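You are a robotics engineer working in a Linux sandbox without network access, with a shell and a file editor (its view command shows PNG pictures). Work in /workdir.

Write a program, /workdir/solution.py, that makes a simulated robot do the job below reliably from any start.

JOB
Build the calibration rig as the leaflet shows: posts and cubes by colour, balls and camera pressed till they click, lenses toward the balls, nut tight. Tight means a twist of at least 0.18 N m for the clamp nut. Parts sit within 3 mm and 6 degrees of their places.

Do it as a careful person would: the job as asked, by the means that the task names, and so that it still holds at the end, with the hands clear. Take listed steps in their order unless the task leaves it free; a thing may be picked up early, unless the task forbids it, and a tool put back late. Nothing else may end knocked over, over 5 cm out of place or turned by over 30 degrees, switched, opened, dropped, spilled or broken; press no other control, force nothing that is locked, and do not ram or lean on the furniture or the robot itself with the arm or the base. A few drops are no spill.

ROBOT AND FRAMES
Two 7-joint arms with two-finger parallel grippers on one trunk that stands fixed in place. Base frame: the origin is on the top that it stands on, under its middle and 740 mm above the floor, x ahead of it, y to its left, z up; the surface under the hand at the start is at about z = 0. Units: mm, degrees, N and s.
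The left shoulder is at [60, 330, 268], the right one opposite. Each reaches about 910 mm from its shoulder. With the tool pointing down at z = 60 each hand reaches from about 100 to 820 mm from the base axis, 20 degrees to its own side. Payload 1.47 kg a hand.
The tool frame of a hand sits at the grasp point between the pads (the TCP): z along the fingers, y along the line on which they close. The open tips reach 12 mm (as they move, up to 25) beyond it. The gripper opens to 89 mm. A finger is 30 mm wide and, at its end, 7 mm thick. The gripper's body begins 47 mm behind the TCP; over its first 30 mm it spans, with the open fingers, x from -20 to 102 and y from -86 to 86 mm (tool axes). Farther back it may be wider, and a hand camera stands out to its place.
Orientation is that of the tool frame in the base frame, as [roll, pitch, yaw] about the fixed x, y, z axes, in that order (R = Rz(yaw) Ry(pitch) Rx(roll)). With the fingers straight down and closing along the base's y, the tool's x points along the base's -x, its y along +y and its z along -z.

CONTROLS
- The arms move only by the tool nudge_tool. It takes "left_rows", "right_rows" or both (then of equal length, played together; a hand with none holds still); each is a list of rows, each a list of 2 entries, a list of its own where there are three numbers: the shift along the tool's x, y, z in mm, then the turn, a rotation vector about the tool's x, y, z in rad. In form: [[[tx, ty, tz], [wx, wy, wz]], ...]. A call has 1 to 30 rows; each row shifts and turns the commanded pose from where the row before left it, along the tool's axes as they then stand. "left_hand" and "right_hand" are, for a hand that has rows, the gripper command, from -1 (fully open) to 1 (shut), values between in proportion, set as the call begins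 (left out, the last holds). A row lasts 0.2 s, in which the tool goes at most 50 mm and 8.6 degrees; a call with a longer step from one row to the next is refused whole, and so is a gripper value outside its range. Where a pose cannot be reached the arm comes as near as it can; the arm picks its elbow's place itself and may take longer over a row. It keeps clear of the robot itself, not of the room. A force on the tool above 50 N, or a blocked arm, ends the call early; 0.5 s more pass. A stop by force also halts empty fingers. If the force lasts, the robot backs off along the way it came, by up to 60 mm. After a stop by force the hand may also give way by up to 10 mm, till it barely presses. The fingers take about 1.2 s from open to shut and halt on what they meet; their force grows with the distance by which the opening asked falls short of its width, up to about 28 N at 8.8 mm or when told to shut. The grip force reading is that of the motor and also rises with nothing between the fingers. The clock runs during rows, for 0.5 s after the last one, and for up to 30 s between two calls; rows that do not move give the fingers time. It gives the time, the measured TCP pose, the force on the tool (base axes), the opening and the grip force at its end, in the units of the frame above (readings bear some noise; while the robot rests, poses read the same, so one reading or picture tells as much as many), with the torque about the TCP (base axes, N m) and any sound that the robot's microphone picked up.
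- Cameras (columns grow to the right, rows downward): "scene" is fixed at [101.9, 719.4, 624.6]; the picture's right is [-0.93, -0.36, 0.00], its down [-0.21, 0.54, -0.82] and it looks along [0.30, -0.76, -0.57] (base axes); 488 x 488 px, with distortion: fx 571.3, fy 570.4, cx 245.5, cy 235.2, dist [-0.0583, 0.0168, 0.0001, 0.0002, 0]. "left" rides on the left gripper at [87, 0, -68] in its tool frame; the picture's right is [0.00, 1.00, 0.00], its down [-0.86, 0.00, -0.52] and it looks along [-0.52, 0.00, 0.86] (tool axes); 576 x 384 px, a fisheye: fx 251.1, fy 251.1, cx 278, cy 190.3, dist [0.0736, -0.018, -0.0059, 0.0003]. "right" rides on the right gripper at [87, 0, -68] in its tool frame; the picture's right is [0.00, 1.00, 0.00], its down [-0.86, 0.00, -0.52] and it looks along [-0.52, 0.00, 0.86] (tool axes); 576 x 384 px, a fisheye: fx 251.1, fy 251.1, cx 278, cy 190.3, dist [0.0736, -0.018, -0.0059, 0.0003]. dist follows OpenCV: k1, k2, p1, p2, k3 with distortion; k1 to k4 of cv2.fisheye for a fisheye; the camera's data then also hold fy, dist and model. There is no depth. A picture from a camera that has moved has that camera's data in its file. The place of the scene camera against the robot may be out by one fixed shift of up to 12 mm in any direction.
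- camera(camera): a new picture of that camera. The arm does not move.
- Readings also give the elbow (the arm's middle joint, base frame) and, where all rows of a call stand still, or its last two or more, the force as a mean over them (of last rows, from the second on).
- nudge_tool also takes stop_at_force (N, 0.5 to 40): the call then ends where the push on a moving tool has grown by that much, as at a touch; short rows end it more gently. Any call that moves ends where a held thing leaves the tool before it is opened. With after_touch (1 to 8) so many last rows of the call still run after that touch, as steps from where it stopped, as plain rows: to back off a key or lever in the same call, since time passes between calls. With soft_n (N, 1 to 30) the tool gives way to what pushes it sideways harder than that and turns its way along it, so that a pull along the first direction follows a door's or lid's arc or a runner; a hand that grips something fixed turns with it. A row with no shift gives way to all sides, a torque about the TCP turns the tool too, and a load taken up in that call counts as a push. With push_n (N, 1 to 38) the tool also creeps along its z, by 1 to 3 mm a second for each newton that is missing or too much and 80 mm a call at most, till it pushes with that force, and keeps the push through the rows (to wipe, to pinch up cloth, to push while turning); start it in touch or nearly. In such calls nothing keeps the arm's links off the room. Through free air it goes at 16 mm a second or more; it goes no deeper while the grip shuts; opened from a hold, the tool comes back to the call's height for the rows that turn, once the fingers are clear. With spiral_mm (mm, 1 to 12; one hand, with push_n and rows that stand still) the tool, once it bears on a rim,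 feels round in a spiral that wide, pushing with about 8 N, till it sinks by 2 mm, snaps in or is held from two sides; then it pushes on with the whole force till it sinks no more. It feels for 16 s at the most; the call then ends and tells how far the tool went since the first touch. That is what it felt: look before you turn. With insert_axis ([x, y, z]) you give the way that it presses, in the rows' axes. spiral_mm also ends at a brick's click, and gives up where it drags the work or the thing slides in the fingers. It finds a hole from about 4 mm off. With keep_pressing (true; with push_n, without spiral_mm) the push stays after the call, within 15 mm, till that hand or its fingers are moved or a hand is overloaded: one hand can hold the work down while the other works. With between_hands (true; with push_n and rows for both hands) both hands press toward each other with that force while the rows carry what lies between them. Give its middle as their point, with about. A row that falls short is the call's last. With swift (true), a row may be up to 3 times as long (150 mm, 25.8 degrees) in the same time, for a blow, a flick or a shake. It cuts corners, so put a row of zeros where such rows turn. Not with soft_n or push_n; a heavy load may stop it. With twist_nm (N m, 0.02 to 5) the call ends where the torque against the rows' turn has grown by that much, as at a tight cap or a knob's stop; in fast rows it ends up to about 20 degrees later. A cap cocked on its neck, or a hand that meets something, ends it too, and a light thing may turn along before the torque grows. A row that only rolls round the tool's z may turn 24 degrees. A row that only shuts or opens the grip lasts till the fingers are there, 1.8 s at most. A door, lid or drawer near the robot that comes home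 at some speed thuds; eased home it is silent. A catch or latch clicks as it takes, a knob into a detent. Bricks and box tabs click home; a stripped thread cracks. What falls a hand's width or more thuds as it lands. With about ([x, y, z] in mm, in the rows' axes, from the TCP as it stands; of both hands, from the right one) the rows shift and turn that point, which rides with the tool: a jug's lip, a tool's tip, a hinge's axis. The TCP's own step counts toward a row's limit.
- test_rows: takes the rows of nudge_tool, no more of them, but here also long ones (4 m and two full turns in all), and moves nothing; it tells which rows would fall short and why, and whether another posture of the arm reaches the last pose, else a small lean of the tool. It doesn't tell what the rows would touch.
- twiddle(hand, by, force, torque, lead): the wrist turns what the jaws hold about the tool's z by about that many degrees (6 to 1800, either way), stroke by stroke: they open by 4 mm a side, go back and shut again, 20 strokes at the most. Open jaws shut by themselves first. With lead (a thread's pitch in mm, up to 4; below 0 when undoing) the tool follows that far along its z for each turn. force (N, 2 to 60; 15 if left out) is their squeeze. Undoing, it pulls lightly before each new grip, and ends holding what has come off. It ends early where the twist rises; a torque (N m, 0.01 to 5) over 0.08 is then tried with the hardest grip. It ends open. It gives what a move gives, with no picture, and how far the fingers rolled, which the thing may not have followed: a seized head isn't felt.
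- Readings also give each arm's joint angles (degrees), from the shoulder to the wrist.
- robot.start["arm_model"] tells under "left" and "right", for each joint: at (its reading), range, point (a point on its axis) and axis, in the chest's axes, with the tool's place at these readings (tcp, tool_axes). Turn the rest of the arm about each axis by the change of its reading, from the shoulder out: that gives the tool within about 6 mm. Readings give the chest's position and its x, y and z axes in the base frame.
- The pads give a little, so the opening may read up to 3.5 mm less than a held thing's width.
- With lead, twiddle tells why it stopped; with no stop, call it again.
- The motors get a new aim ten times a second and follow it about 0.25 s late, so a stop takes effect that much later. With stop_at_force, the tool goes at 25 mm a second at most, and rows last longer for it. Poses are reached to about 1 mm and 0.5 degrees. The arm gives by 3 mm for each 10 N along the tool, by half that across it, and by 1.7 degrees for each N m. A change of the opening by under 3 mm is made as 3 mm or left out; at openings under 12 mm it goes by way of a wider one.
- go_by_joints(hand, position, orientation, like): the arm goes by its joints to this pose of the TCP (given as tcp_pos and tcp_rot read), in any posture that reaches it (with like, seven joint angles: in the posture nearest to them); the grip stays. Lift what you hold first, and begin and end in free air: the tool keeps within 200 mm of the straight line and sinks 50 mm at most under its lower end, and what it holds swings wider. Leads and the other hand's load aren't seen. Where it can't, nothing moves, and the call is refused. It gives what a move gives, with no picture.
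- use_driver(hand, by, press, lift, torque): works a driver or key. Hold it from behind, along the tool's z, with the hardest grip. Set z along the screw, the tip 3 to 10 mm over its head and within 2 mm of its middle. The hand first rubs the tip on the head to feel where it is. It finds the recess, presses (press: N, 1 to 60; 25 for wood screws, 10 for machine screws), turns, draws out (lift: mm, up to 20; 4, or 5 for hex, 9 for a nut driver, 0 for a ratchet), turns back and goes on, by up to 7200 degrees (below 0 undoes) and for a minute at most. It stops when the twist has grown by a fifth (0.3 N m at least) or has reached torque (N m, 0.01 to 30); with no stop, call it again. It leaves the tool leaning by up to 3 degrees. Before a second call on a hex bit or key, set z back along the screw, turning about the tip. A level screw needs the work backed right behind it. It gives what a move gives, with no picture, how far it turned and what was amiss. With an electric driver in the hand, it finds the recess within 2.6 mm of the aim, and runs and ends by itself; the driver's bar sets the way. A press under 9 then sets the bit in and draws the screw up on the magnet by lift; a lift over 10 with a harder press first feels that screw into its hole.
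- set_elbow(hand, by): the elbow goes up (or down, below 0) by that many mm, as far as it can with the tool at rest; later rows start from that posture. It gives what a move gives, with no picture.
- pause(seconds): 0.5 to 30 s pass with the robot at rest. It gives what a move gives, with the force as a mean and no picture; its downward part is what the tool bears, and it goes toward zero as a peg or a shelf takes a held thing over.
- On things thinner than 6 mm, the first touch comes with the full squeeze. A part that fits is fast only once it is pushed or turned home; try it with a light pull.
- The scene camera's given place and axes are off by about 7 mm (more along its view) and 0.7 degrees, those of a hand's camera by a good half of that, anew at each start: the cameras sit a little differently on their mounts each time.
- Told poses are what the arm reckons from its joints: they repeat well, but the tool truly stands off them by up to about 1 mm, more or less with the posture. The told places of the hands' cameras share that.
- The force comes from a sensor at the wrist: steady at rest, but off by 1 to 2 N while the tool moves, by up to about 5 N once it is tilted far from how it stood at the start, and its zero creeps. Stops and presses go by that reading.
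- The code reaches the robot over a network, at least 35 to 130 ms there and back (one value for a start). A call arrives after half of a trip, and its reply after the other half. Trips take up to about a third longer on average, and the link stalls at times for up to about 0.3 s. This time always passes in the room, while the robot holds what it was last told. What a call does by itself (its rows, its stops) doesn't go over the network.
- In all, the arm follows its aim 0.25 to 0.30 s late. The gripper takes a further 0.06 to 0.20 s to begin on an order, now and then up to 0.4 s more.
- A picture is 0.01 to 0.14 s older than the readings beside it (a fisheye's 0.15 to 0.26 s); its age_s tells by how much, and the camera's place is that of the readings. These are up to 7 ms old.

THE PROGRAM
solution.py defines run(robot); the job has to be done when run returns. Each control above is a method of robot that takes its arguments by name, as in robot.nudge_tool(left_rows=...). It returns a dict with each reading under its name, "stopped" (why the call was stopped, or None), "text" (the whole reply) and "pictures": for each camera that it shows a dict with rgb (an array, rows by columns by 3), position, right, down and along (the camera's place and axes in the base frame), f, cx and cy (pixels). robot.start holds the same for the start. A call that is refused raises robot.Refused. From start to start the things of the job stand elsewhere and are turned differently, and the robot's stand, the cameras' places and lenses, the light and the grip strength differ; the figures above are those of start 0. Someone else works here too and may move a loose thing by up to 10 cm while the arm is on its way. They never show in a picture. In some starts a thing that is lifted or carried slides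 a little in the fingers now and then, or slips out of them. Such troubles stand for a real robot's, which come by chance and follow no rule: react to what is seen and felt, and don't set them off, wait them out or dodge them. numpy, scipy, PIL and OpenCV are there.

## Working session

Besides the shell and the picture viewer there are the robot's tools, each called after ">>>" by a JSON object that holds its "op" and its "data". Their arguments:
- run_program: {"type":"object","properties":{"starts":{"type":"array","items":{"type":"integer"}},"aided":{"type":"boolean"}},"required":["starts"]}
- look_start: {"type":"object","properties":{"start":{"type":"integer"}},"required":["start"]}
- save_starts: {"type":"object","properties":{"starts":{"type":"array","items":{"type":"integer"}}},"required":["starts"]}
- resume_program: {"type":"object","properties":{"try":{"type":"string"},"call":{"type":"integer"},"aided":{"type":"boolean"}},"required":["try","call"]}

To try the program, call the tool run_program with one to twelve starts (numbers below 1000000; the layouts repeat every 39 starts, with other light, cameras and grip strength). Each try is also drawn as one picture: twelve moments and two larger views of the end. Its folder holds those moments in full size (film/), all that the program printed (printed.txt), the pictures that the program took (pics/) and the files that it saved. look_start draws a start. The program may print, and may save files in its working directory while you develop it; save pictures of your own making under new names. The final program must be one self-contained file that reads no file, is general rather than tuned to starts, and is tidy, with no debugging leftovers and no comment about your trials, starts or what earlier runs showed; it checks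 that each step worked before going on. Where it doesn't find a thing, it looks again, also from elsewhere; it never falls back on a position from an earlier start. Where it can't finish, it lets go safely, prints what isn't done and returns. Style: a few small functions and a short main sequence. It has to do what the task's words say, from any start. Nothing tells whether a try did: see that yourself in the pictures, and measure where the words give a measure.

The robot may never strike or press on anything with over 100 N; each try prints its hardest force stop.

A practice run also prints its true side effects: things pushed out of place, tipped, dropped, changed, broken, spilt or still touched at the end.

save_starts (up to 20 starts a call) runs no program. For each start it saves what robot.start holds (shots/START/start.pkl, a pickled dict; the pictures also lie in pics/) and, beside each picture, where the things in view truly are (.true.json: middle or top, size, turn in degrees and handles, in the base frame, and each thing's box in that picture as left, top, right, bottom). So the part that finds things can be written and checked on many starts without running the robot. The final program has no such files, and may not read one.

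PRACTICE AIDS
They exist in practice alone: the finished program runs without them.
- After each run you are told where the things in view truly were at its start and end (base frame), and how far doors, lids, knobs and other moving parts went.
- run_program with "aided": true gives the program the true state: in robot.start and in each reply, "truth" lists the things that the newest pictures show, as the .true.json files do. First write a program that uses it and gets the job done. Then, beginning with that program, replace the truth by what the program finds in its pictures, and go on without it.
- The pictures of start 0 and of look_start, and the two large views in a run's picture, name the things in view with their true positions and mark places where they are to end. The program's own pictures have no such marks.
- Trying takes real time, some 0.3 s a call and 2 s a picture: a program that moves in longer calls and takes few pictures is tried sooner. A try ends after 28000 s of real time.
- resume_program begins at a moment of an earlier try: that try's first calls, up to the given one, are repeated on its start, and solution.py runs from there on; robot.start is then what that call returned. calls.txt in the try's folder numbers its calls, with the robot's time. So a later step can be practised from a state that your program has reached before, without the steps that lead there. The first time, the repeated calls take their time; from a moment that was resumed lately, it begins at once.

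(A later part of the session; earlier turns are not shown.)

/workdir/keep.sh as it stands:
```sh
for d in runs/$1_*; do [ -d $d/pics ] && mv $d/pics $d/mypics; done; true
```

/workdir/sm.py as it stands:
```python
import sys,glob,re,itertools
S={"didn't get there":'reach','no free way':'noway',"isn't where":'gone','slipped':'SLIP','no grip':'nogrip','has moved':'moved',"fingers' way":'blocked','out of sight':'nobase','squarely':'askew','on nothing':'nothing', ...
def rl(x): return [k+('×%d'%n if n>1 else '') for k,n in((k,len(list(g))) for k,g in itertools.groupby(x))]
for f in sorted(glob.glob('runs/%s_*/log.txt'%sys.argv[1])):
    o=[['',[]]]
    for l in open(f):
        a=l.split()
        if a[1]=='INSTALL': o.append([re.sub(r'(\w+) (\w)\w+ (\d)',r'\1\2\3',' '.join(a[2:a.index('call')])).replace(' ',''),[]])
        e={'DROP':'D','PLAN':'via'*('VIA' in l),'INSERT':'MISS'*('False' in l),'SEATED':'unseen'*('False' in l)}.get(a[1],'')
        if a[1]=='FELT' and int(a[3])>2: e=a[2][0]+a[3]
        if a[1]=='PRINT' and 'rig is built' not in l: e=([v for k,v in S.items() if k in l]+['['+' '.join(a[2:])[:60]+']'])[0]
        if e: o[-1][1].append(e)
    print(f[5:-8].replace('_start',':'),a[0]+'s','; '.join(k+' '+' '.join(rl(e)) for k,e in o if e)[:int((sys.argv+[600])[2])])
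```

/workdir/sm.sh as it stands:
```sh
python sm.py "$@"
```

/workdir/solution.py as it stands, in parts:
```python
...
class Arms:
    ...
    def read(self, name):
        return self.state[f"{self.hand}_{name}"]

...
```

>>> {"op": "run_program", "data": {"starts": [75,76,77,78,79,80,81,82,83,84,85,87], "aided": true}}

```text
start 75: the program ran to its end; ended at 2153 s after 1142 calls; force stops 0; side effects: none; picture: runs/035_start75/film.png
truly, at the start (base frame, mm): rig base middle [325.0, -60.0, 17.0], turned 6.0 degrees; red post middle [342.0, -292.0, 29.0], turned -90.0 degrees; yellow post middle [342.0, -188.0, 39.0], turned -90.0 degrees; blue post middle [398.0, -240.0, 49.0], turned -90.0 degrees; red post middle [342.0, -240.0, 29.0], turned -90.0 degrees; blue post middle [398.0, -292.0, 49.0], turned -90.0 degrees; yellow post middle [398.0, -188.0, 39.0], turned -90.0 degrees; green tag cube middle [70.0, 74.0, 17.0], turned 115.0 degrees; orange tag cube middle [179.0, 270.0, 17.0], turned -78.0 degrees; camera mast middle [410.0, 220.0, 66.0], turned -90.0 degrees; camera bracket middle [416.0, 123.0, 9.0], turned 144.0 degrees; marker ball middle [134.0, -195.0, 11.0], turned -109.0 degrees; marker ball middle [17.0, -117.0, 11.0], turned -61.0 degrees; marker ball middle [225.0, -429.0, 11.0], turned 156.0 degrees; marker ball middle [278.0, -188.0, 19.0], turned -90.0 degrees; marker ball middle [278.0, -240.0, 19.0], turned -90.0 degrees
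truly, at the end (base frame, mm): rig base middle [325.0, -60.0, 17.0], turned 6.0 degrees; red post middle [305.0, -121.0, 38.0], turned -27.0 degrees; yellow post middle [375.0, -114.0, 48.0], turned -150.0 degrees; blue post middle [363.0, 2.0, 58.0], turned -36.0 degrees; red post middle [433.0, -9.0, 38.0], turned -51.0 degrees; blue post middle [441.0, -89.0, 58.0], turned -75.0 degrees; yellow post middle [294.0, -5.0, 48.0], turned -33.0 degrees; green tag cube middle [241.0, -125.0, 29.0], turned 6.0 degrees; orange tag cube middle [230.0, -13.0, 29.0], turned -84.0 degrees; camera mast middle [219.0, -71.0, 75.0], turned -174.0 degrees; camera bracket middle [241.0, -69.0, 123.0], turned 5.0 degrees; marker ball middle [363.0, 2.0, 113.0], turned 81.0 degrees; marker ball middle [294.0, -5.0, 93.0], turned -145.0 degrees; marker ball middle [305.0, -121.0, 73.0], turned -1.0 degrees; marker ball middle [375.0, -114.0, 93.0], turned -69.0 degrees; stereo camera middle [262.0, -67.0, 142.0], turned 5.0 degrees
Done: the rig is built.

start 76: the program ran to its end; ended at 1856 s after 1033 calls; force stops 0; side effects: none; picture: runs/035_start76/film.png
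truly, at the start (base frame, mm): rig base middle [400.0, -18.0, 17.0], turned -178.0 degrees; red post middle [392.0, -342.0, 29.0], turned -90.0 degrees; yellow post middle [392.0, -238.0, 39.0], turned -90.0 degrees; blue post middle [448.0, -290.0, 49.0], turned -90.0 degrees; red post middle [392.0, -290.0, 29.0], turned -90.0 degrees; blue post middle [448.0, -342.0, 49.0], turned -90.0 degrees; yellow post middle [448.0, -238.0, 39.0], turned -90.0 degrees; green tag cube middle [204.0, 144.0, 17.0], turned -100.0 degrees; orange tag cube middle [207.0, 318.0, 17.0], turned -18.0 degrees; camera mast middle [460.0, 170.0, 66.0], turned -90.0 degrees; camera bracket middle [409.0, 255.0, 9.0], turned -131.0 degrees; marker ball middle [201.0, -73.0, 11.0], turned 98.0 degrees; marker ball middle [268.0, -164.0, 11.0], turned -168.0 degrees; marker ball middle [175.0, -372.0, 11.0], turned -99.0 degrees; marker ball middle [360.0, -156.0, 11.0], turned -31.0 degrees; marker ball middle [359.0, -234.0, 11.0], turned 0.0 degrees
truly, at the end (base frame, mm): rig base middle [400.0, -19.0, 17.0], turned -178.0 degrees; red post middle [288.0, -62.0, 38.0], turned -20.0 degrees; yellow post middle [353.0, 38.0, 48.0], turned 8.0 degrees; blue post middle [356.0, -78.0, 58.0], turned -54.0 degrees; red post middle [423.0, 40.0, 38.0], turned -86.0 degrees; blue post middle [285.0, 18.0, 58.0], turned -61.0 degrees; yellow post middle [427.0, -76.0, 48.0], turned -70.0 degrees; green tag cube middle [489.0, 40.0, 29.0], turned 92.0 degrees; orange tag cube middle [491.0, -73.0, 29.0], turned -88.0 degrees; camera mast middle [506.0, -16.0, 75.0], turned 2.0 degrees; camera bracket middle [484.0, -16.0, 123.0], turned -179.0 degrees; marker ball middle [288.0, -62.0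, 73.0], turned 92.0 degrees; marker ball middle [423.0, 40.0, 73.0], turned 17.0 degrees; marker ball middle [356.0, -78.0, 113.0], turned -178.0 degrees; marker ball middle [353.0, 38.0, 93.0], turned -73.0 degrees; marker ball middle [427.0, -76.0, 93.0], turned -178.0 degrees
Done: the rig is built.

start 77: the program ran to its end; ended at 2012 s after 1073 calls; force stops 0; side effects: none; picture: runs/035_start77/film.png
truly, at the start (base frame, mm): rig base middle [404.0, -42.0, 17.0], turned -177.0 degrees; red post middle [392.0, -342.0, 29.0], turned -90.0 degrees; yellow post middle [392.0, -238.0, 39.0], turned -90.0 degrees; blue post middle [448.0, -290.0, 49.0], turned -90.0 degrees; red post middle [392.0, -290.0, 29.0], turned -90.0 degrees; blue post middle [448.0, -342.0, 49.0], turned -90.0 degrees; yellow post middle [448.0, -238.0, 39.0], turned -90.0 degrees; green tag cube middle [254.0, 94.0, 17.0], turned -151.0 degrees; orange tag cube middle [298.0, 221.0, 17.0], turned -45.0 degrees; camera mast middle [460.0, 170.0, 66.0], turned -90.0 degrees; camera bracket middle [596.0, 305.0, 9.0], turned 37.0 degrees; marker ball middle [158.0, -230.0, 11.0], turned 28.0 degrees; marker ball middle [240.0, -227.0, 11.0], turned -16.0 degrees; marker ball middle [212.0, -385.0, 11.0], turned 105.0 degrees; marker ball middle [185.0, -79.0, 11.0], turned -126.0 degrees; marker ball middle [328.0, -290.0, 19.0], turned -90.0 degrees
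truly, at the end (base frame, mm): rig base middle [404.0, -43.0, 17.0], turned -177.0 degrees; red post middle [427.0, 17.0, 38.0], turned -103.0 degrees; yellow post middle [357.0, 13.0, 48.0], turned -74.0 degrees; blue post middle [362.0, -102.0, 58.0], turned -73.0 degrees; red post middle [293.0, -88.0, 38.0], turned -69.0 degrees; blue post middle [289.0, -8.0, 58.0], turned -75.0 degrees; yellow post middle [432.0, -100.0, 48.0], turned -47.0 degrees; green tag cube middle [491.0, 18.0, 29.0], turned -87.0 degrees; orange tag cube middle [497.0, -95.0, 29.0], turned -88.0 degrees; camera mast middle [511.0, -37.0, 75.0], turned -177.0 degrees; camera bracket middle [488.0, -38.0, 123.0], turned -178.0 degrees; marker ball middle [357.0, 13.0, 93.0], turned -162.0 degrees; marker ball middle [293.0, -88.0, 73.0], turned 78.0 degrees; marker ball middle [289.0, -8.0, 113.0], turned 93.0 degrees; marker ball middle [427.0, 17.0, 73.0], turned 17.0 degrees; marker ball middle [362.0, -102.0, 113.0], turned -100.0 degrees
Done: the rig is built.

start 78: the program ran to its end; ended at 2162 s after 1170 calls; force stops 0; side effects: none; picture: runs/035_start78/film.png
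truly, at the start (base frame, mm): rig base middle [300.0, -13.0, 17.0], turned -16.0 degrees; red post middle [392.0, -342.0, 29.0], turned -90.0 degrees; yellow post middle [392.0, -238.0, 39.0], turned -90.0 degrees; blue post middle [448.0, -290.0, 49.0], turned -90.0 degrees; red post middle [392.0, -290.0, 29.0], turned -90.0 degrees; blue post middle [448.0, -342.0, 49.0], turned -90.0 degrees; yellow post middle [448.0, -238.0, 39.0], turned -90.0 degrees; green tag cube middle [274.0, 198.0, 17.0], turned -115.0 degrees; orange tag cube middle [397.0, 254.0, 17.0], turned -39.0 degrees; camera mast middle [460.0, 170.0, 66.0], turned -90.0 degrees; camera bracket middle [127.0, 208.0, 9.0], turned -114.0 degrees; marker ball middle [186.0, -163.0, 11.0], turned 66.0 degrees; marker ball middle [177.0, -215.0, 11.0], turned 77.0 degrees; marker ball middle [216.0, -321.0, 11.0], turned 2.0 degrees; marker ball middle [362.0, -236.0, 11.0], turned -21.0 degrees; marker ball middle [328.0, -290.0, 19.0], turned -90.0 degrees
truly, at the end (base frame, mm): rig base middle [300.0, -13.0, 17.0], turned -16.0 degrees; red post middle [260.0, -62.0, 38.0], turned -107.0 degrees; yellow post middle [292.0, 50.0, 48.0], turned 60.0 degrees; blue post middle [360.0, 30.0, 58.0], turned -42.0 degrees; red post middle [420.0, -7.0, 38.0], turned -66.0 degrees; blue post middle [398.0, -84.0, 58.0], turned -56.0 degrees; yellow post middle [327.0, -82.0, 48.0], turned -63.0 degrees; green tag cube middle [198.0, -41.0, 29.0], turned 164.0 degrees; orange tag cube middle [230.0, 66.0, 29.0], turned 74.0 degrees; camera mast middle [198.0, 17.0, 75.0], turned -106.0 degrees; camera bracket middle [219.0, 10.0, 123.0], turned -17.0 degrees; marker ball middle [260.0, -62.0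, 73.0], turned 29.0 degrees; marker ball middle [327.0, -82.0, 93.0], turned 75.0 degrees; marker ball middle [420.0, -7.0, 73.0], turned 172.0 degrees; marker ball middle [292.0, 50.0, 93.0], turned 17.0 degrees; marker ball middle [398.0, -84.0, 113.0], turned -60.0 degrees
Done: the rig is built.

start 79: the program ran to its end; ended at 2061 s after 1095 calls; force stops 0; side effects: none; picture: runs/035_start79/film.png
truly, at the start (base frame, mm): rig base middle [408.0, 76.0, 17.0], turned -84.0 degrees; red post middle [392.0, -242.0, 29.0], turned -90.0 degrees; yellow post middle [392.0, -138.0, 39.0], turned -90.0 degrees; blue post middle [448.0, -190.0, 49.0], turned -90.0 degrees; red post middle [392.0, -190.0, 29.0], turned -90.0 degrees; blue post middle [448.0, -242.0, 49.0], turned -90.0 degrees; yellow post middle [448.0, -138.0, 39.0], turned -90.0 degrees; green tag cube middle [303.0, 277.0, 17.0], turned 25.0 degrees; orange tag cube middle [188.0, 262.0, 17.0], turned 9.0 degrees; camera mast middle [460.0, 270.0, 66.0], turned -90.0 degrees; camera bracket middle [210.0, 152.0, 9.0], turned 70.0 degrees; marker ball middle [272.0, -138.0, 19.0], turned -90.0 degrees; marker ball middle [172.0, -162.0, 11.0], turned 59.0 degrees; marker ball middle [170.0, -230.0, 11.0], turned -95.0 degrees; marker ball middle [443.0, -98.0, 11.0], turned -86.0 degrees; marker ball middle [363.0, -175.0, 11.0], turned -46.0 degrees
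truly, at the end (base frame, mm): rig base middle [406.0, 74.0, 17.0], turned -86.0 degrees; red post middle [346.0, 95.0, 38.0], turned -51.0 degrees; yellow post middle [351.0, 25.0, 48.0], turned -121.0 degrees; blue post middle [467.0, 34.0, 58.0], turned 2.0 degrees; red post middle [454.0, -36.0, 38.0], turned -16.0 degrees; blue post middle [374.0, -41.0, 58.0], turned -43.0 degrees; yellow post middle [462.0, 103.0, 48.0], turned -121.0 degrees; green tag cube middle [343.0, 160.0, 29.0], turned -86.0 degrees; orange tag cube middle [455.0, 168.0, 29.0], turned -86.0 degrees; camera mast middle [397.0, 181.0, 75.0], turned -86.0 degrees; camera bracket middle [399.0, 158.0, 123.0], turned -86.0 degrees; marker ball middle [351.0, 25.0, 93.0], turned -141.0 degrees; marker ball middle [346.0, 95.0, 73.0], turned 82.0 degrees; marker ball middle [467.0, 34.0, 113.0], turned 0.0 degrees; marker ball middle [454.0, -36.0, 73.0], turned -162.0 degrees; marker ball middle [374.0, -41.0, 113.0], turned 114.0 degrees
Done: the rig is built.

start 80: the program ran to its end; ended at 1998 s after 1042 calls; force stops 0; side effects: none; picture: runs/035_start80/film.png
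truly, at the start (base frame, mm): rig base middle [398.0, 86.0, 17.0], turned 98.0 degrees; red post middle [392.0, -242.0, 29.0], turned -90.0 degrees; yellow post middle [392.0, -138.0, 39.0], turned -90.0 degrees; blue post middle [448.0, -190.0, 49.0], turned -90.0 degrees; red post middle [392.0, -190.0, 29.0], turned -90.0 degrees; blue post middle [448.0, -242.0, 49.0], turned -90.0 degrees; yellow post middle [448.0, -138.0, 39.0], turned -90.0 degrees; green tag cube middle [266.0, 100.0, 17.0], turned -1.0 degrees; orange tag cube middle [234.0, 397.0, 17.0], turned -48.0 degrees; camera mast middle [460.0, 270.0, 66.0], turned -90.0 degrees; camera bracket middle [331.0, 350.0, 9.0], turned 133.0 degrees; marker ball middle [180.0, -71.0, 11.0], turned -55.0 degrees; marker ball middle [115.0, -124.0, 11.0], turned -177.0 degrees; marker ball middle [272.0, -342.0, 11.0], turned 119.0 degrees; marker ball middle [246.0, -43.0, 11.0], turned -97.0 degrees; marker ball middle [328.0, -190.0, 19.0], turned -90.0 degrees
truly, at the end (base frame, mm): rig base middle [398.0, 86.0, 17.0], turned 98.0 degrees; red post middle [460.0, 69.0, 38.0], turned 21.0 degrees; yellow post middle [344.0, 52.0, 48.0], turned -13.0 degrees; blue post middle [335.0, 121.0, 58.0], turned -53.0 degrees; red post middle [342.0, 191.0, 38.0], turned -12.0 degrees; blue post middle [421.0, 203.0, 58.0], turned 65.0 degrees; yellow post middle [449.0, 139.0, 48.0], turned 23.0 degrees; green tag cube middle [467.0, 4.0, 29.0], turned 99.0 degrees; orange tag cube middle [356.0, -12.0, 29.0], turned 98.0 degrees; camera mast middle [414.0, -20.0, 75.0], turned -172.0 degrees; camera bracket middle [410.0, 2.0, 123.0], turned 98.0 degrees; marker ball middle [460.0, 69.0, 73.0],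 turned -21.0 degrees; marker ball middle [449.0, 139.0, 93.0], turned -155.0 degrees; marker ball middle [335.0, 121.0, 113.0], turned -142.0 degrees; marker ball middle [342.0, 191.0, 73.0], turned -8.0 degrees; marker ball middle [421.0, 203.0, 113.0], turned -36.0 degrees
Done: the rig is built.

start 81: the program ran to its end; ended at 1987 s after 1075 calls; force stops 0; side effects: none; picture: runs/035_start81/film.png
truly, at the start (base frame, mm): rig base middle [455.0, -55.0, 17.0], turned -89.0 degrees; red post middle [392.0, -342.0, 29.0], turned -90.0 degrees; yellow post middle [392.0, -238.0, 39.0], turned -90.0 degrees; blue post middle [448.0, -290.0, 49.0], turned -90.0 degrees; red post middle [392.0, -290.0, 29.0], turned -90.0 degrees; blue post middle [448.0, -342.0, 49.0], turned -90.0 degrees; yellow post middle [448.0, -238.0, 39.0], turned -90.0 degrees; green tag cube middle [246.0, 176.0, 17.0], turned -88.0 degrees; orange tag cube middle [327.0, 286.0, 17.0], turned 168.0 degrees; camera mast middle [460.0, 170.0, 66.0], turned -90.0 degrees; camera bracket middle [172.0, 30.0, 9.0], turned 125.0 degrees; marker ball middle [150.0, -260.0, 11.0], turned -127.0 degrees; marker ball middle [272.0, -290.0, 19.0], turned -90.0 degrees; marker ball middle [180.0, -321.0, 11.0], turned -14.0 degrees; marker ball middle [328.0, -238.0, 19.0], turned -90.0 degrees; marker ball middle [353.0, -324.0, 13.0], turned 85.0 degrees
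truly, at the end (base frame, mm): rig base middle [455.0, -55.0, 17.0], turned -89.0 degrees; red post middle [396.0, -31.0, 38.0], turned 54.0 degrees; yellow post middle [398.0, -101.0, 48.0], turned -29.0 degrees; blue post middle [514.0, -99.0, 58.0], turned -76.0 degrees; red post middle [496.0, -167.0, 38.0], turned -84.0 degrees; blue post middle [416.0, -169.0, 58.0], turned 41.0 degrees; yellow post middle [512.0, -29.0, 48.0], turned 34.0 degrees; green tag cube middle [397.0, 33.0, 29.0], turned -179.0 degrees; orange tag cube middle [510.0, 35.0, 29.0], turned 91.0 degrees; camera mast middle [453.0, 51.0, 75.0], turned -89.0 degrees; camera bracket middle [453.0, 29.0, 123.0], turned -89.0 degrees; marker ball middle [396.0, -31.0, 73.0], turned 113.0 degrees; marker ball middle [512.0, -29.0, 93.0], turned -75.0 degrees; marker ball middle [416.0, -169.0, 113.0], turned 165.0 degrees; marker ball middle [496.0, -167.0, 73.0], turned -84.0 degrees; marker ball middle [514.0, -99.0, 113.0], turned -179.0 degrees
Done: the rig is built.

start 82: the program ran to its end; ended at 3231 s after 1697 calls; force stops 0; side effects: none; picture: runs/035_start82/film.png
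truly, at the start (base frame, mm): rig base middle [291.0, 72.0, 17.0], turned -180.0 degrees; red post middle [292.0, -242.0, 29.0], turned -90.0 degrees; yellow post middle [292.0, -138.0, 39.0], turned -90.0 degrees; blue post middle [348.0, -190.0, 49.0], turned -90.0 degrees; red post middle [292.0, -190.0, 29.0], turned -90.0 degrees; blue post middle [348.0, -242.0, 49.0], turned -90.0 degrees; yellow post middle [348.0, -138.0, 39.0], turned -90.0 degrees; green tag cube middle [133.0, 233.0, 17.0], turned -111.0 degrees; orange tag cube middle [195.0, 302.0, 17.0], turned -107.0 degrees; camera mast middle [360.0, 270.0, 66.0], turned -90.0 degrees; camera bracket middle [297.0, 380.0, 9.0], turned 160.0 degrees; marker ball middle [74.0, -57.0, 11.0], turned -90.0 degrees; marker ball middle [103.0, -225.0, 11.0], turned -67.0 degrees; marker ball middle [47.0, -143.0, 11.0], turned -95.0 degrees; marker ball middle [228.0, -138.0, 19.0], turned -90.0 degrees; marker ball middle [254.0, -185.0, 12.0], turned 89.0 degrees
truly, at the end (base frame, mm): rig base middle [291.0, 72.0, 17.0], turned -180.0 degrees; red post middle [179.0, 31.0, 38.0], turned 16.0 degrees; yellow post middle [316.0, 13.0, 48.0], turned -104.0 degrees; blue post middle [178.0, 111.0, 58.0], turned -49.0 degrees; red post middle [316.0, 130.0, 38.0], turned 45.0 degrees; blue post middle [247.0, 14.0, 58.0], turned -13.0 degrees; yellow post middle [246.0, 129.0, 48.0], turned -18.0 degrees; green tag cube middle [382.0, 128.0, 29.0], turned 0.0 degrees; orange tag cube middle [382.0, 16.0, 29.0], turned -180.0 degrees; camera mast middle [398.0, 72.0, 75.0], turned -180.0 degrees; camera bracket middle [376.0, 72.0, 123.0], turned 180.0 degrees; marker ball middle [178.0, 111.0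, 113.0], turned -60.0 degrees; marker ball middle [316.0, 13.0, 93.0], turned 92.0 degrees; marker ball middle [316.0, 130.0, 73.0], turned 16.0 degrees; marker ball middle [247.0, 14.0, 113.0], turned -53.0 degrees; marker ball middle [246.0, 129.0, 93.0], turned -30.0 degrees
Done: the rig is built.

start 83: the program ran to its end; ended at 1673 s after 918 calls; force stops 0; side effects: none; picture: runs/035_start83/film.png
truly, at the start (base frame, mm): rig base middle [262.0, 9.0, 17.0], turned 173.0 degrees; red post middle [392.0, -242.0, 29.0], turned -90.0 degrees; yellow post middle [392.0, -138.0, 39.0], turned -90.0 degrees; blue post middle [448.0, -190.0, 49.0], turned -90.0 degrees; red post middle [392.0, -190.0, 29.0], turned -90.0 degrees; blue post middle [448.0, -242.0, 49.0], turned -90.0 degrees; yellow post middle [448.0, -138.0, 39.0], turned -90.0 degrees; green tag cube middle [285.0, 222.0, 17.0], turned -43.0 degrees; orange tag cube middle [239.0, 315.0, 17.0], turned 95.0 degrees; camera mast middle [460.0, 270.0, 66.0], turned -90.0 degrees; camera bracket middle [519.0, 470.0, 9.0], turned -10.0 degrees; marker ball middle [185.0, -134.0, 11.0], turned 93.0 degrees; marker ball middle [168.0, -210.0, 11.0], turned 93.0 degrees; marker ball middle [251.0, -342.0, 11.0], turned -123.0 degrees; marker ball middle [328.0, -138.0, 19.0], turned -90.0 degrees; marker ball middle [328.0, -190.0, 19.0], turned -90.0 degrees
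truly, at the end (base frame, mm): rig base middle [262.0, 9.0, 17.0], turned 173.0 degrees; red post middle [294.0, 64.0, 38.0], turned 41.0 degrees; yellow post middle [280.0, -51.0, 48.0], turned -130.0 degrees; blue post middle [155.0, 62.0, 58.0], turned 45.0 degrees; red post middle [145.0, -17.0, 38.0], turned 58.0 degrees; blue post middle [211.0, -43.0, 58.0], turned -41.0 degrees; yellow post middle [225.0, 72.0, 48.0], turned 11.0 degrees; green tag cube middle [358.0, 55.0, 29.0], turned 83.0 degrees; orange tag cube middle [345.0, -57.0, 29.0], turned -7.0 degrees; camera mast middle [368.0, -3.0, 75.0], turned 173.0 degrees; camera bracket middle [346.0, -1.0, 123.0], turned 173.0 degrees; marker ball middle [280.0, -51.0, 93.0], turned 84.0 degrees; marker ball middle [155.0, 62.0, 113.0], turned -141.0 degrees; marker ball middle [294.0, 64.0, 73.0], turned 102.0 degrees; marker ball middle [145.0, -17.0, 73.0], turned -80.0 degrees; marker ball middle [211.0, -43.0, 113.0], turned -69.0 degrees
Done: the rig is built.

start 84: the program ran to its end; ended at 2117 s after 1103 calls; force stops 0; side effects: none; picture: runs/035_start84/film.png
truly, at the start (base frame, mm): rig base middle [268.0, 28.0, 17.0], turned 32.0 degrees; red post middle [392.0, -292.0, 29.0], turned -90.0 degrees; yellow post middle [392.0, -188.0, 39.0], turned -90.0 degrees; blue post middle [448.0, -240.0, 49.0], turned -90.0 degrees; red post middle [392.0, -240.0, 29.0], turned -90.0 degrees; blue post middle [448.0, -292.0, 49.0], turned -90.0 degrees; yellow post middle [448.0, -188.0, 39.0], turned -90.0 degrees; green tag cube middle [187.0, 261.0, 17.0], turned -125.0 degrees; orange tag cube middle [249.0, 226.0, 17.0], turned 87.0 degrees; camera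 mast middle [460.0, 220.0, 66.0], turned -90.0 degrees; camera bracket middle [402.0, 311.0, 9.0], turned -26.0 degrees; marker ball middle [185.0, -179.0, 11.0], turned -1.0 degrees; marker ball middle [166.0, -242.0, 11.0], turned 72.0 degrees; marker ball middle [323.0, -356.0, 11.0], turned 3.0 degrees; marker ball middle [282.0, -146.0, 11.0], turned 94.0 degrees; marker ball middle [328.0, -240.0, 19.0], turned -90.0 degrees
truly, at the end (base frame, mm): rig base middle [268.0, 29.0, 17.0], turned 32.0 degrees; red post middle [343.0, 122.0, 38.0], turned -8.0 degrees; yellow post middle [216.0, 65.0, 48.0], turned -150.0 degrees; blue post middle [385.0, 54.0, 58.0], turned -73.0 degrees; red post middle [277.0, -33.0, 38.0], turned -145.0 degrees; blue post middle [276.0, 102.0, 58.0], turned -134.0 degrees; yellow post middle [337.0, 3.0, 48.0], turned -146.0 degrees; green tag cube middle [220.0, -66.0, 29.0], turned -149.0 degrees; orange tag cube middle [162.0, 29.0, 29.0], turned 123.0 degrees; camera mast middle [177.0, -27.0, 75.0], turned -148.0 degrees; camera bracket middle [196.0, -15.0, 123.0], turned 31.0 degrees; marker ball middle [276.0, 102.0, 113.0], turned -90.0 degrees; marker ball middle [277.0, -33.0, 73.0], turned -147.0 degrees; marker ball middle [343.0, 122.0, 73.0], turned -148.0 degrees; marker ball middle [216.0, 65.0, 93.0], turned -127.0 degrees; marker ball middle [337.0, 3.0, 93.0], turned 94.0 degrees
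Done: the rig is built.

start 85: the program ran to its end; ended at 1807 s after 990 calls; force stops 0; side effects: none; picture: runs/035_start85/film.png
truly, at the start (base frame, mm): rig base middle [332.0, -15.0, 17.0], turned 164.0 degrees; red post middle [342.0, -342.0, 29.0], turned -90.0 degrees; yellow post middle [342.0, -238.0, 39.0], turned -90.0 degrees; blue post middle [398.0, -290.0, 49.0], turned -90.0 degrees; red post middle [342.0, -290.0, 29.0], turned -90.0 degrees; blue post middle [398.0, -342.0, 49.0], turned -90.0 degrees; yellow post middle [398.0, -238.0, 39.0], turned -90.0 degrees; orange tag cube middle [109.0, 188.0, 17.0], turned -119.0 degrees; camera mast middle [410.0, 170.0, 66.0], turned -90.0 degrees; camera bracket middle [365.0, 247.0, 9.0], turned 117.0 degrees; marker ball middle [214.0, -177.0, 11.0], turned 23.0 degrees; marker ball middle [222.0, -290.0, 19.0], turned -90.0 degrees; marker ball middle [115.0, -224.0, 11.0], turned 42.0 degrees; marker ball middle [278.0, -238.0, 19.0], turned -90.0 degrees; marker ball middle [278.0, -290.0, 19.0], turned -90.0 degrees; marker ball middle [207.0, -414.0, 11.0], turned 169.0 degrees
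truly, at the end (base frame, mm): rig base middle [332.0, -15.0, 17.0], turned 164.0 degrees; red post middle [212.0, -23.0, 38.0], turned -38.0 degrees; yellow post middle [340.0, -78.0, 48.0], turned -70.0 degrees; red post middle [372.0, 34.0, 38.0], turned -7.0 degrees; blue post middle [273.0, -59.0, 58.0], turned 43.0 degrees; yellow post middle [305.0, 52.0, 48.0], turned -96.0 degrees; green tag cube middle [434.0, 13.0, 29.0], turned 74.0 degrees; orange tag cube middle [403.0, -94.0, 29.0], turned 164.0 degrees; camera mast middle [434.0, -45.0, 75.0], turned -16.0 degrees; camera bracket middle [413.0, -38.0, 123.0], turned 164.0 degrees; marker ball middle [305.0, 52.0, 93.0], turned -106.0 degrees; marker ball middle [234.0, 55.0, 113.0], turned -124.0 degrees; marker ball middle [212.0, -23.0, 73.0], turned 94.0 degrees; marker ball middle [340.0, -78.0, 93.0], turned -101.0 degrees; marker ball middle [372.0, 34.0, 73.0], turned -107.0 degrees; marker ball middle [273.0, -59.0, 113.0], turned -166.0 degrees
Done: the rig is built.

start 87: the program ran to its end; ended at 1722 s after 934 calls; force stops 0; side effects: none; picture: runs/035_start87/film.png
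truly, at the start (base frame, mm): rig base middle [424.0, 27.0, 17.0], turned 4.0 degrees; red post middle [392.0, -292.0, 29.0], turned -90.0 degrees; yellow post middle [392.0, -188.0, 39.0], turned -90.0 degrees; blue post middle [448.0, -240.0, 49.0], turned -90.0 degrees; red post middle [392.0, -240.0, 29.0], turned -90.0 degrees; blue post middle [448.0, -292.0, 49.0], turned -90.0 degrees; yellow post middle [448.0, -188.0, 39.0], turned -90.0 degrees; green tag cube middle [269.0, 230.0, 17.0], turned -80.0 degrees; orange tag cube middle [201.0, 302.0, 17.0], turned -33.0 degrees; camera mast middle [460.0, 220.0, 66.0], turned -90.0 degrees; camera bracket middle [184.0, 142.0, 9.0], turned -89.0 degrees; marker ball middle [154.0, -59.0, 11.0], turned -145.0 degrees; marker ball middle [272.0, -240.0, 19.0], turned -90.0 degrees; marker ball middle [158.0, -208.0, 11.0], turned 134.0 degrees; marker ball middle [326.0, -111.0, 11.0], turned -172.0 degrees; marker ball middle [328.0, -240.0, 19.0], turned -90.0 degrees
truly, at the end (base frame, mm): rig base middle [424.0, 27.0, 17.0], turned 4.0 degrees; red post middle [533.0, 75.0, 38.0], turned 158.0 degrees; yellow post middle [395.0, 83.0, 48.0], turned -2.0 degrees; blue post middle [465.0, 88.0, 58.0], turned -33.0 degrees; red post middle [403.0, -32.0, 38.0], turned 6.0 degrees; blue post middle [539.0, -5.0, 58.0], turned 54.0 degrees; yellow post middle [473.0, -27.0, 48.0], turned -68.0 degrees; green tag cube middle [338.0, -35.0, 29.0], turned -176.0 degrees; orange tag cube middle [331.0, 77.0, 29.0], turned 4.0 degrees; camera mast middle [318.0, 20.0, 75.0], turned -176.0 degrees; camera bracket middle [340.0, 21.0, 123.0], turned 4.0 degrees; marker ball middle [533.0, 75.0, 73.0],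 turned 5.0 degrees; marker ball middle [473.0, -27.0, 93.0], turned -142.0 degrees; marker ball middle [403.0, -32.0, 73.0], turned -161.0 degrees; marker ball middle [395.0, 83.0, 93.0], turned -10.0 degrees; marker ball middle [539.0, -5.0, 113.0], turned -63.0 degrees
Done: the rig is built.
```

```bash
cd /workdir; sh keep.sh 035; sh sm.sh 035 | cut -c1-420
```

```text
035:75 2609s ball0 via p3; ball2 p6; ball5 gone
035:76 2454s greenc0 moved gone; ball2 via; ball4 via; nut0 p3
035:77 2609s ball0 via; ball3 via; camera0 moved gone
035:78 2811s greenc0 gone; ball0 p11; ball1 SLIP via; ball2 via; ball3 p20
035:79 2688s bluep0 MISS; ball0 via; ball1 p3; ball4 via SLIP; ball5 via p4
035:80 2613s ball0 p3; ball5 gone; nut0 nothing p5; camera0 p7
035:81 2626s ball1 via; ball5 via; bracket0 gone; nut0 p3
035:82 3739s ball0 via; ball2 via noway via; ball4 gone; ball5 gone via
035:83 2266s ball1 via
035:84 2746s ball2 p3; ball3 SLIP via; ball4 via; ball5 via p6
035:85 2377s ball0 via p3; ball4 via
035:87 2228s ball0 via
```

```bash
cd /workdir && cat build.sh && sh build.sh final && wc solution.py && python -c "import ast;ast.parse(open('solution.py').read())" && grep -nE "open\(|truth|debug|imwrite|pickle|save" solution.py | head
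```

```text
cd /workdir; if [ "$1" = final ]; then cat src/[a-y]_*.py > solution.py; else cat src/[a-y]_*.py src/z_debug.py $1 > solution.py; fi; python -m py_compile solution.py; date
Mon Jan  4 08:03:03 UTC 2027
 1639 10176 81387 solution.py
```

```bash
cd /workdir && cat src/f_job.py
```

```text
# ---------------------------------------------------------------- building

# Offsets at which a part feels for its seat, across and along the line on which the fingers close.
PROBES = sorted(((1.8 * i + 0.9 * (j % 2), 1.5 * j) for i in range(-4, 5) for j in range(-2, 3)),
                key=lambda offset: np.hypot(offset[0] / 2, offset[1]))[:25]


def choose_plan(arms, bench, kind, seat):
    return plan_move(kind, bench.loose[kind][0], bench.base @ seat, bench.without_next(kind), [arms.hand, OTHER[arms.hand]])


def pick(arms, bench, kind, plan, views):
    """Takes the part after a last look from just above it."""
    shape, grasp = kind.shape, plan.source @ plan.grip
    opening = plan.width + (PLAY if headroom(grasp, plan.width, PLAY, bench.without_next(kind), SNUG) >= 0 else LEAST_PLAY)
    change_to(arms, bench, plan.hand)
    arms.set_opening(opening)
    arms.travel(raised(grasp, 45), bench.heights())
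    view = arms.view(shaded=True)
    source = fit(shape, plan.source, [view] + [other for other in views if other.camera is view.camera], (1, 1, 0.5, 0, 0, 2))
    if match(shape, source, [view], 1.5) < 0.05 and view.shows(carry(source, shape.points)).mean() > 0.7 and not bench.failed:
        raise Setback("it has moved")
    grasp = source @ plan.grip
    arms.move(raised(grasp, 36))
    arms.move(grasp, stop_at_force=7)
    if arms.above(grasp) > 3:
        arms.let_go(opening)
        raise Setback("something is in the fingers' way")
    arms.settle(grasp)
    arms.set_opening(0)
    if plan.seated and arms.read("width") > 8 and not -3.5 < arms.read("width") - plan.width < 2:
        arms.let_go(opening)
        raise Setback("the fingers didn't close on it squarely")
    del bench.loose[kind][0]
    if arms.read("width") <= 8:
        arms.let_go(opening)
        raise Lost("the fingers closed on nothing", source[:3, 3])
    arms.load, arms.least_width = carry(np.linalg.inv(plan.grip), shape.points[::8]), 0.55 * arms.read("width")
    arms.move(raised(arms.tool(), 30), step=8)


def shove(arms, bench, kind):
    """Pushes the next loose part out of a tight spot with the shut fingers, if there is room for a stroke."""
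    cost, hand, stroke = plan_shove(kind, bench.loose[kind][0], bench.without_next(kind), [arms.hand, OTHER[arms.hand]])
    if np.isfinite(cost):
        change_to(arms, bench, hand)
        arms.set_opening(0)
        bench.failed += list(stroke[:2])
        arms.travel(stroke[0], bench.heights())
        arms.move(*stroke[1:], stop_at_force=5)
        arms.move(arms.tool() @ pose(z=-25), step=15)
        del bench.loose[kind][0]
        raise Lost("it was pushed out of a tight spot", arms.tool()[:3, 3])


def check_grip(arms, kind, plan, view):
    """Corrects the plan's grip by where the part shows between the fingers, where it may have shifted, swung or sagged.

    Returns how well it matches there.
    """
    shape, tool = kind.shape, arms.tool()
    jaw, leeway = tool[:3, 1], np.repeat([0.4, 15 / shape.radius], 3)
    held = fit(shape, tool @ np.linalg.inv(plan.grip), [view], leeway)
    pivot = min(carry(held, kind.holds), key=lambda hold: norm(hold - carry(tool, [12 * UP])[0]))
    sideways = unit(np.cross(jaw, view.eye() - pivot))
    slips = ([0], [0]) if kind is BALL else (range(-20, 21), [0, *range(8, 30, 4)])
    shifts, swings, sags = np.array(list(product(np.arange(-8, 8.1, 0.5), *slips))).T
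    steps = np.hstack([np.outer(shifts, sideways) - np.outer(sags, UP), np.outer(swings, jaw)])
    slid = pose(*pivot) @ motion(steps) @ pose(*-pivot) @ held
    doubt = 0.02 * abs(shifts) + 0.05 * abs(swings) ** 0.5 + (0.3 if kind.symmetry == ROUND else 0.04) * (sags > 0)
    held = fit(shape, slid[np.argmax(sum(score(shape, slid, [view], slack) for slack in (0.5, 1)) - doubt)], [view], leeway)
    plan.grip, agreement = np.linalg.inv(held) @ tool, match(shape, held, [view], 0.5)
    view.cover(shape.solids, held)
    return agreement


def aim(bench, kind, seat, view):
    """The seat's pose, corrected by the sight of the built part that bears it."""
    bearers = [(other, bench.base @ other.seats[index]) for other, index in bench.built
               if (other is BRACKET if kind is CAMERA else norm((other.seats[index] - seat)[:2, 3]) < 1 and kind is not NUT)]
    for other, frame in bearers[:1]:
        seen = fit(other.shape, frame, [view], (0.15, 0.15, 0.05, 0.1, 0.1, 0.4))
        return seen @ np.linalg.inv(frame) @ bench.base @ seat
    return bench.base @ seat


def probe(arms, kind, goal):
    """Touches down at the goal and round it, for seats that sway; returns the goal at which the part sinks in, or None."""
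    jaw, before, sunk = goal[:3, 1] * (1, 1, 0), goal, max(kind.depth - 2.4, 2.3)
    clear, close = pose(z=kind.depth + 6), pose(z=kind.depth + 3)
    for sideways, along in np.multiply(PROBES, 0.6 if kind is NUT else 1):
        spot = pose(*(sideways * np.cross(jaw, UP) + along * jaw)) @ goal
        arms.move(clear @ before, clear @ spot, close @ spot, step=6)
        arms.move(pose(z=sunk - 2.6) @ spot, step=0.7, stop_at_force=2 if kind is BALL else 4)
        if arms.clicked or arms.above(goal) < sunk:
            return spot
        before = spot


def sink_in(arms, kind, goal):
    """Lowers the part, feeling round if it meets a rim; True if it sinks to the goal."""
    arms.move(pose(z=-3) @ goal, step=2.5, stop_at_force=4)
    for highest in (np.inf, kind.depth - 2):
        if 3.5 < arms.above(goal) < highest:
            arms.nudge([STILL] * 2, push_n=10, spiral_mm=5, insert_axis=(-arms.tool()[2, :3]).tolist())
    return -6 < arms.above(goal) <= 3.5


def press(arms, goal):
    """Pushes toward the goal and beyond in small steps, up to a click or a firm force."""
    for _ in range(25):
        if arms.clicked or arms.read("contact_force")[2] > 40 or arms.above(goal) < -3.5:
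            break
        arms.move(pose(z=arms.above(goal) - 2.4) @ goal, step=1.3)


def press_on_top(arms, kind, frame):
    """Presses a part that has been let go with the tips of the shut fingers."""
    arms.set_opening(0)
    tips = carry(arms.tool(), fingers(0)[0].corners * (1, 0, 1))
    tip = tips[tips[:, 2] < tips[:, 2].min() + 1].mean(0)
    goal = pose(*frame[:3, 3] + kind.shape.corners[:, 2].max() * UP - tip) @ arms.tool()
    arms.move(pose(z=12) @ goal)
    arms.move(pose(z=-2) @ goal, step=1.5, stop_at_force=3)
    press(arms, goal)
    arms.move(pose(z=35) @ goal, step=15)
    if not arms.clicked:
        raise Lost("it didn't click", frame[:3, 3])


def screw_home(arms):
    """Turns the nut down till it is tight; where it binds within its first turns, turns it back and tries anew."""
    arms.load, turned = None, 0
    for _ in range(8):
        stopped = arms.call("twiddle", hand=arms.hand, by=1800, lead=1, torque=0.25)
        turned += arms.state.get("fingers rolled", 0)
        if stopped and "torque" in stopped and turned > 4 * 360:
            return
        if stopped:
            arms.call("twiddle", hand=arms.hand, by=-180)
    raise Setback("the nut didn't come tight")


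def insert(arms, kind, goal):
    """Puts the part into its seat by feel, and presses or screws it home; True if it went in."""
    arms.clicked = False
    arms.settle(pose(z=kind.depth + 6) @ goal)
    if not kind.finish:
        return sink_in(arms, kind, goal)
    spot = probe(arms, kind, goal)
    if spot is not None and kind.finish == "click":
        press(arms, spot)
    elif spot is not None:
        screw_home(arms)
    return spot is not None


def deliver(arms, bench, kind, plan, seat):
    """Carries the held part to its seat and puts it in; False if it is to be laid down and gripped anew."""
    lift = pose(z=kind.depth + 30)
    for look in range(3):
        heights = bench.heights()
        hover = arms.reach_one(lift @ placings(kind, plan, (bench.base @ seat)[None], heights), heights)
        turned = np.linalg.inv(lift @ bench.base) @ hover @ np.linalg.inv(plan.grip)
        view = arms.view(shaded=True)
        askew = check_grip(arms, kind, plan, view) < 0.2 and kind is not BALL and not bench.misses
        if askew or kind is NUT and not coaxial(plan.grip):
            bench.misses += askew
            break
        if look == 0:
            locate_base(arms, bench, [view])
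        goal = aim(bench, kind, turned, view) @ plan.grip
        if norm((arms.tool() - lift @ goal)[:3, 3]) < 6 and angle(arms.tool()[:3, 2], goal[:3, 2]) < 4:
            if insert(arms, kind, goal) and (arms.clicked or kind.finish != "click" or bench.misses):
                return True
            bench.misses += 1
            arms.move(lift @ arms.tool(), step=6)
            break
    return False


def lay_down(arms, bench, kind, plan):
    """Sets the held part down as planned or on a bare place, or else where it was."""
    heights, part = bench.heights(), np.linalg.inv(plan.grip)
    choices = [plan.target[None]] * (not plan.seated) + rest_frames(kind, arms.tool() @ part, heights) + [plan.source[None]]
    with suppress(Setback):
        arms.reach_one(pose(z=30) @ np.concatenate([placings(kind, plan, frames, heights) for frames in choices]), heights)
    arms.move(pose(z=-2 - lowest(kind.shape, arms.tool() @ part)) @ arms.tool(), step=2.5, stop_at_force=3)
    bench.loose[kind].insert(0, levelled(kind, arms.tool() @ part))
    bench.upset.add(kind)
    arms.let_go(plan.width + PLAY)


def is_seated(kind, frame, views):
    seen = fit(kind.shape, frame, views, (0.5, 0.5, 0.5, 1, 1, 1), reach=4)
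    return match(kind.shape, seen, views) > SURE and norm(kind.shape.centre(seen) - kind.shape.centre(frame)) < 4


def confirm(arms, bench, kind, seat):
    """Makes sure that the part shows in its seat, from where the hand is or else from two sides."""
    if not is_seated(kind, bench.base @ seat, [arms.view(shaded=True)]):
        centre = kind.shape.centre(bench.base @ seat)
        views = look_at(arms, bench, centre, 160, 2)
        locate_base(arms, bench, views)
        if not is_seated(kind, bench.base @ seat, views):
            raise Lost("it didn't stay in its seat", centre)


def put_in(arms, bench, kind, plan, seat):
    """Seats the held part and returns True, or lays it down."""
    try:
        if plan.seated and deliver(arms, bench, kind, plan, seat):
            arms.let_go(plan.width + PLAY)
            if kind.finish == "click" and not arms.clicked:
                press_on_top(arms, kind, bench.base @ seat)
            elif kind.finish != "click":
                confirm(arms, bench, kind, seat)
            return True
    finally:
        if arms.load is not None:
            lay_down(arms, bench, kind, plan)


def move_part(arms, bench, kind, seat):
    """Fetches a part and seats it, or lays it down for a better grip; True once it is seated."""
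    plan = choose_plan(arms, bench, kind, seat)
    change_to(arms, bench, plan.hand if np.isfinite(plan.cost) else nearer_hand(plan.source[:3, 3]))
    views = inspect(arms, bench, kind)
    plan = choose_plan(arms, bench, kind, seat)
    if not np.isfinite(plan.cost) or sum(norm((tool - plan.source @ plan.grip)[:3, 3]) < 35 for tool in bench.failed) > 2:
        shove(arms, bench, kind)
    if not np.isfinite(plan.cost):
        bench.loose[kind].append(bench.loose[kind].pop(0))
        raise Setback("no grip reaches it")
    with bench.trying(plan.source @ plan.grip):
        pick(arms, bench, kind, plan, views)
    with bench.trying(plan.target @ plan.grip):
        return put_in(arms, bench, kind, plan, seat)


def install(arms, bench, kind, index, attempts):
    """Tries to fill one seat, anew after each setback. A part that gave trouble in an earlier round is looked for afresh."""
    lost_at = bench.loose[kind].pop(0)[:3, 3] if attempts[0] and bench.loose[kind] else None
    for attempt in attempts:
        place, lost_at = lost_at, None
        try:
            if place is not None or not bench.loose[kind]:
                look_for(arms, bench, kind, place, attempt)
            if bench.loose[kind] and move_part(arms, bench, kind, kind.seats[index]):
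                return bench.mark_built(kind, index)
        except Lost as lost:
            print(f"{kind.name}: {lost}")
            lost_at = lost.place
        except Setback as setback:
            print(f"{kind.name}: {setback}")
    bench.loose[kind] = bench.loose[kind][1:] + bench.loose[kind][:1]


def build_step(arms, bench, kinds):
    """Fills all seats of one step of the leaflet; those that give trouble are taken up again after the others."""
    for attempts in (range(5), range(5, 10), range(10, 15)):
        for kind in kinds:
            for index in bench.missing(kind):
                install(arms, bench, kind, index, attempts)
    if any(bench.missing(kind) for kind in kinds):
        raise Setback("a part didn't go in")


def run(robot):
    arms, bench = Arms(robot), Bench()
    try:
        first_survey(arms, bench)
        for kinds in STEPS:
            build_step(arms, bench, kinds)
        print("Done: the rig is built.")
    except Setback as setback:
        print(f"Not done ({setback}):", ", ".join(kind.name for kind in ORDER if bench.missing(kind)))
    arms.rise_to(260)
```

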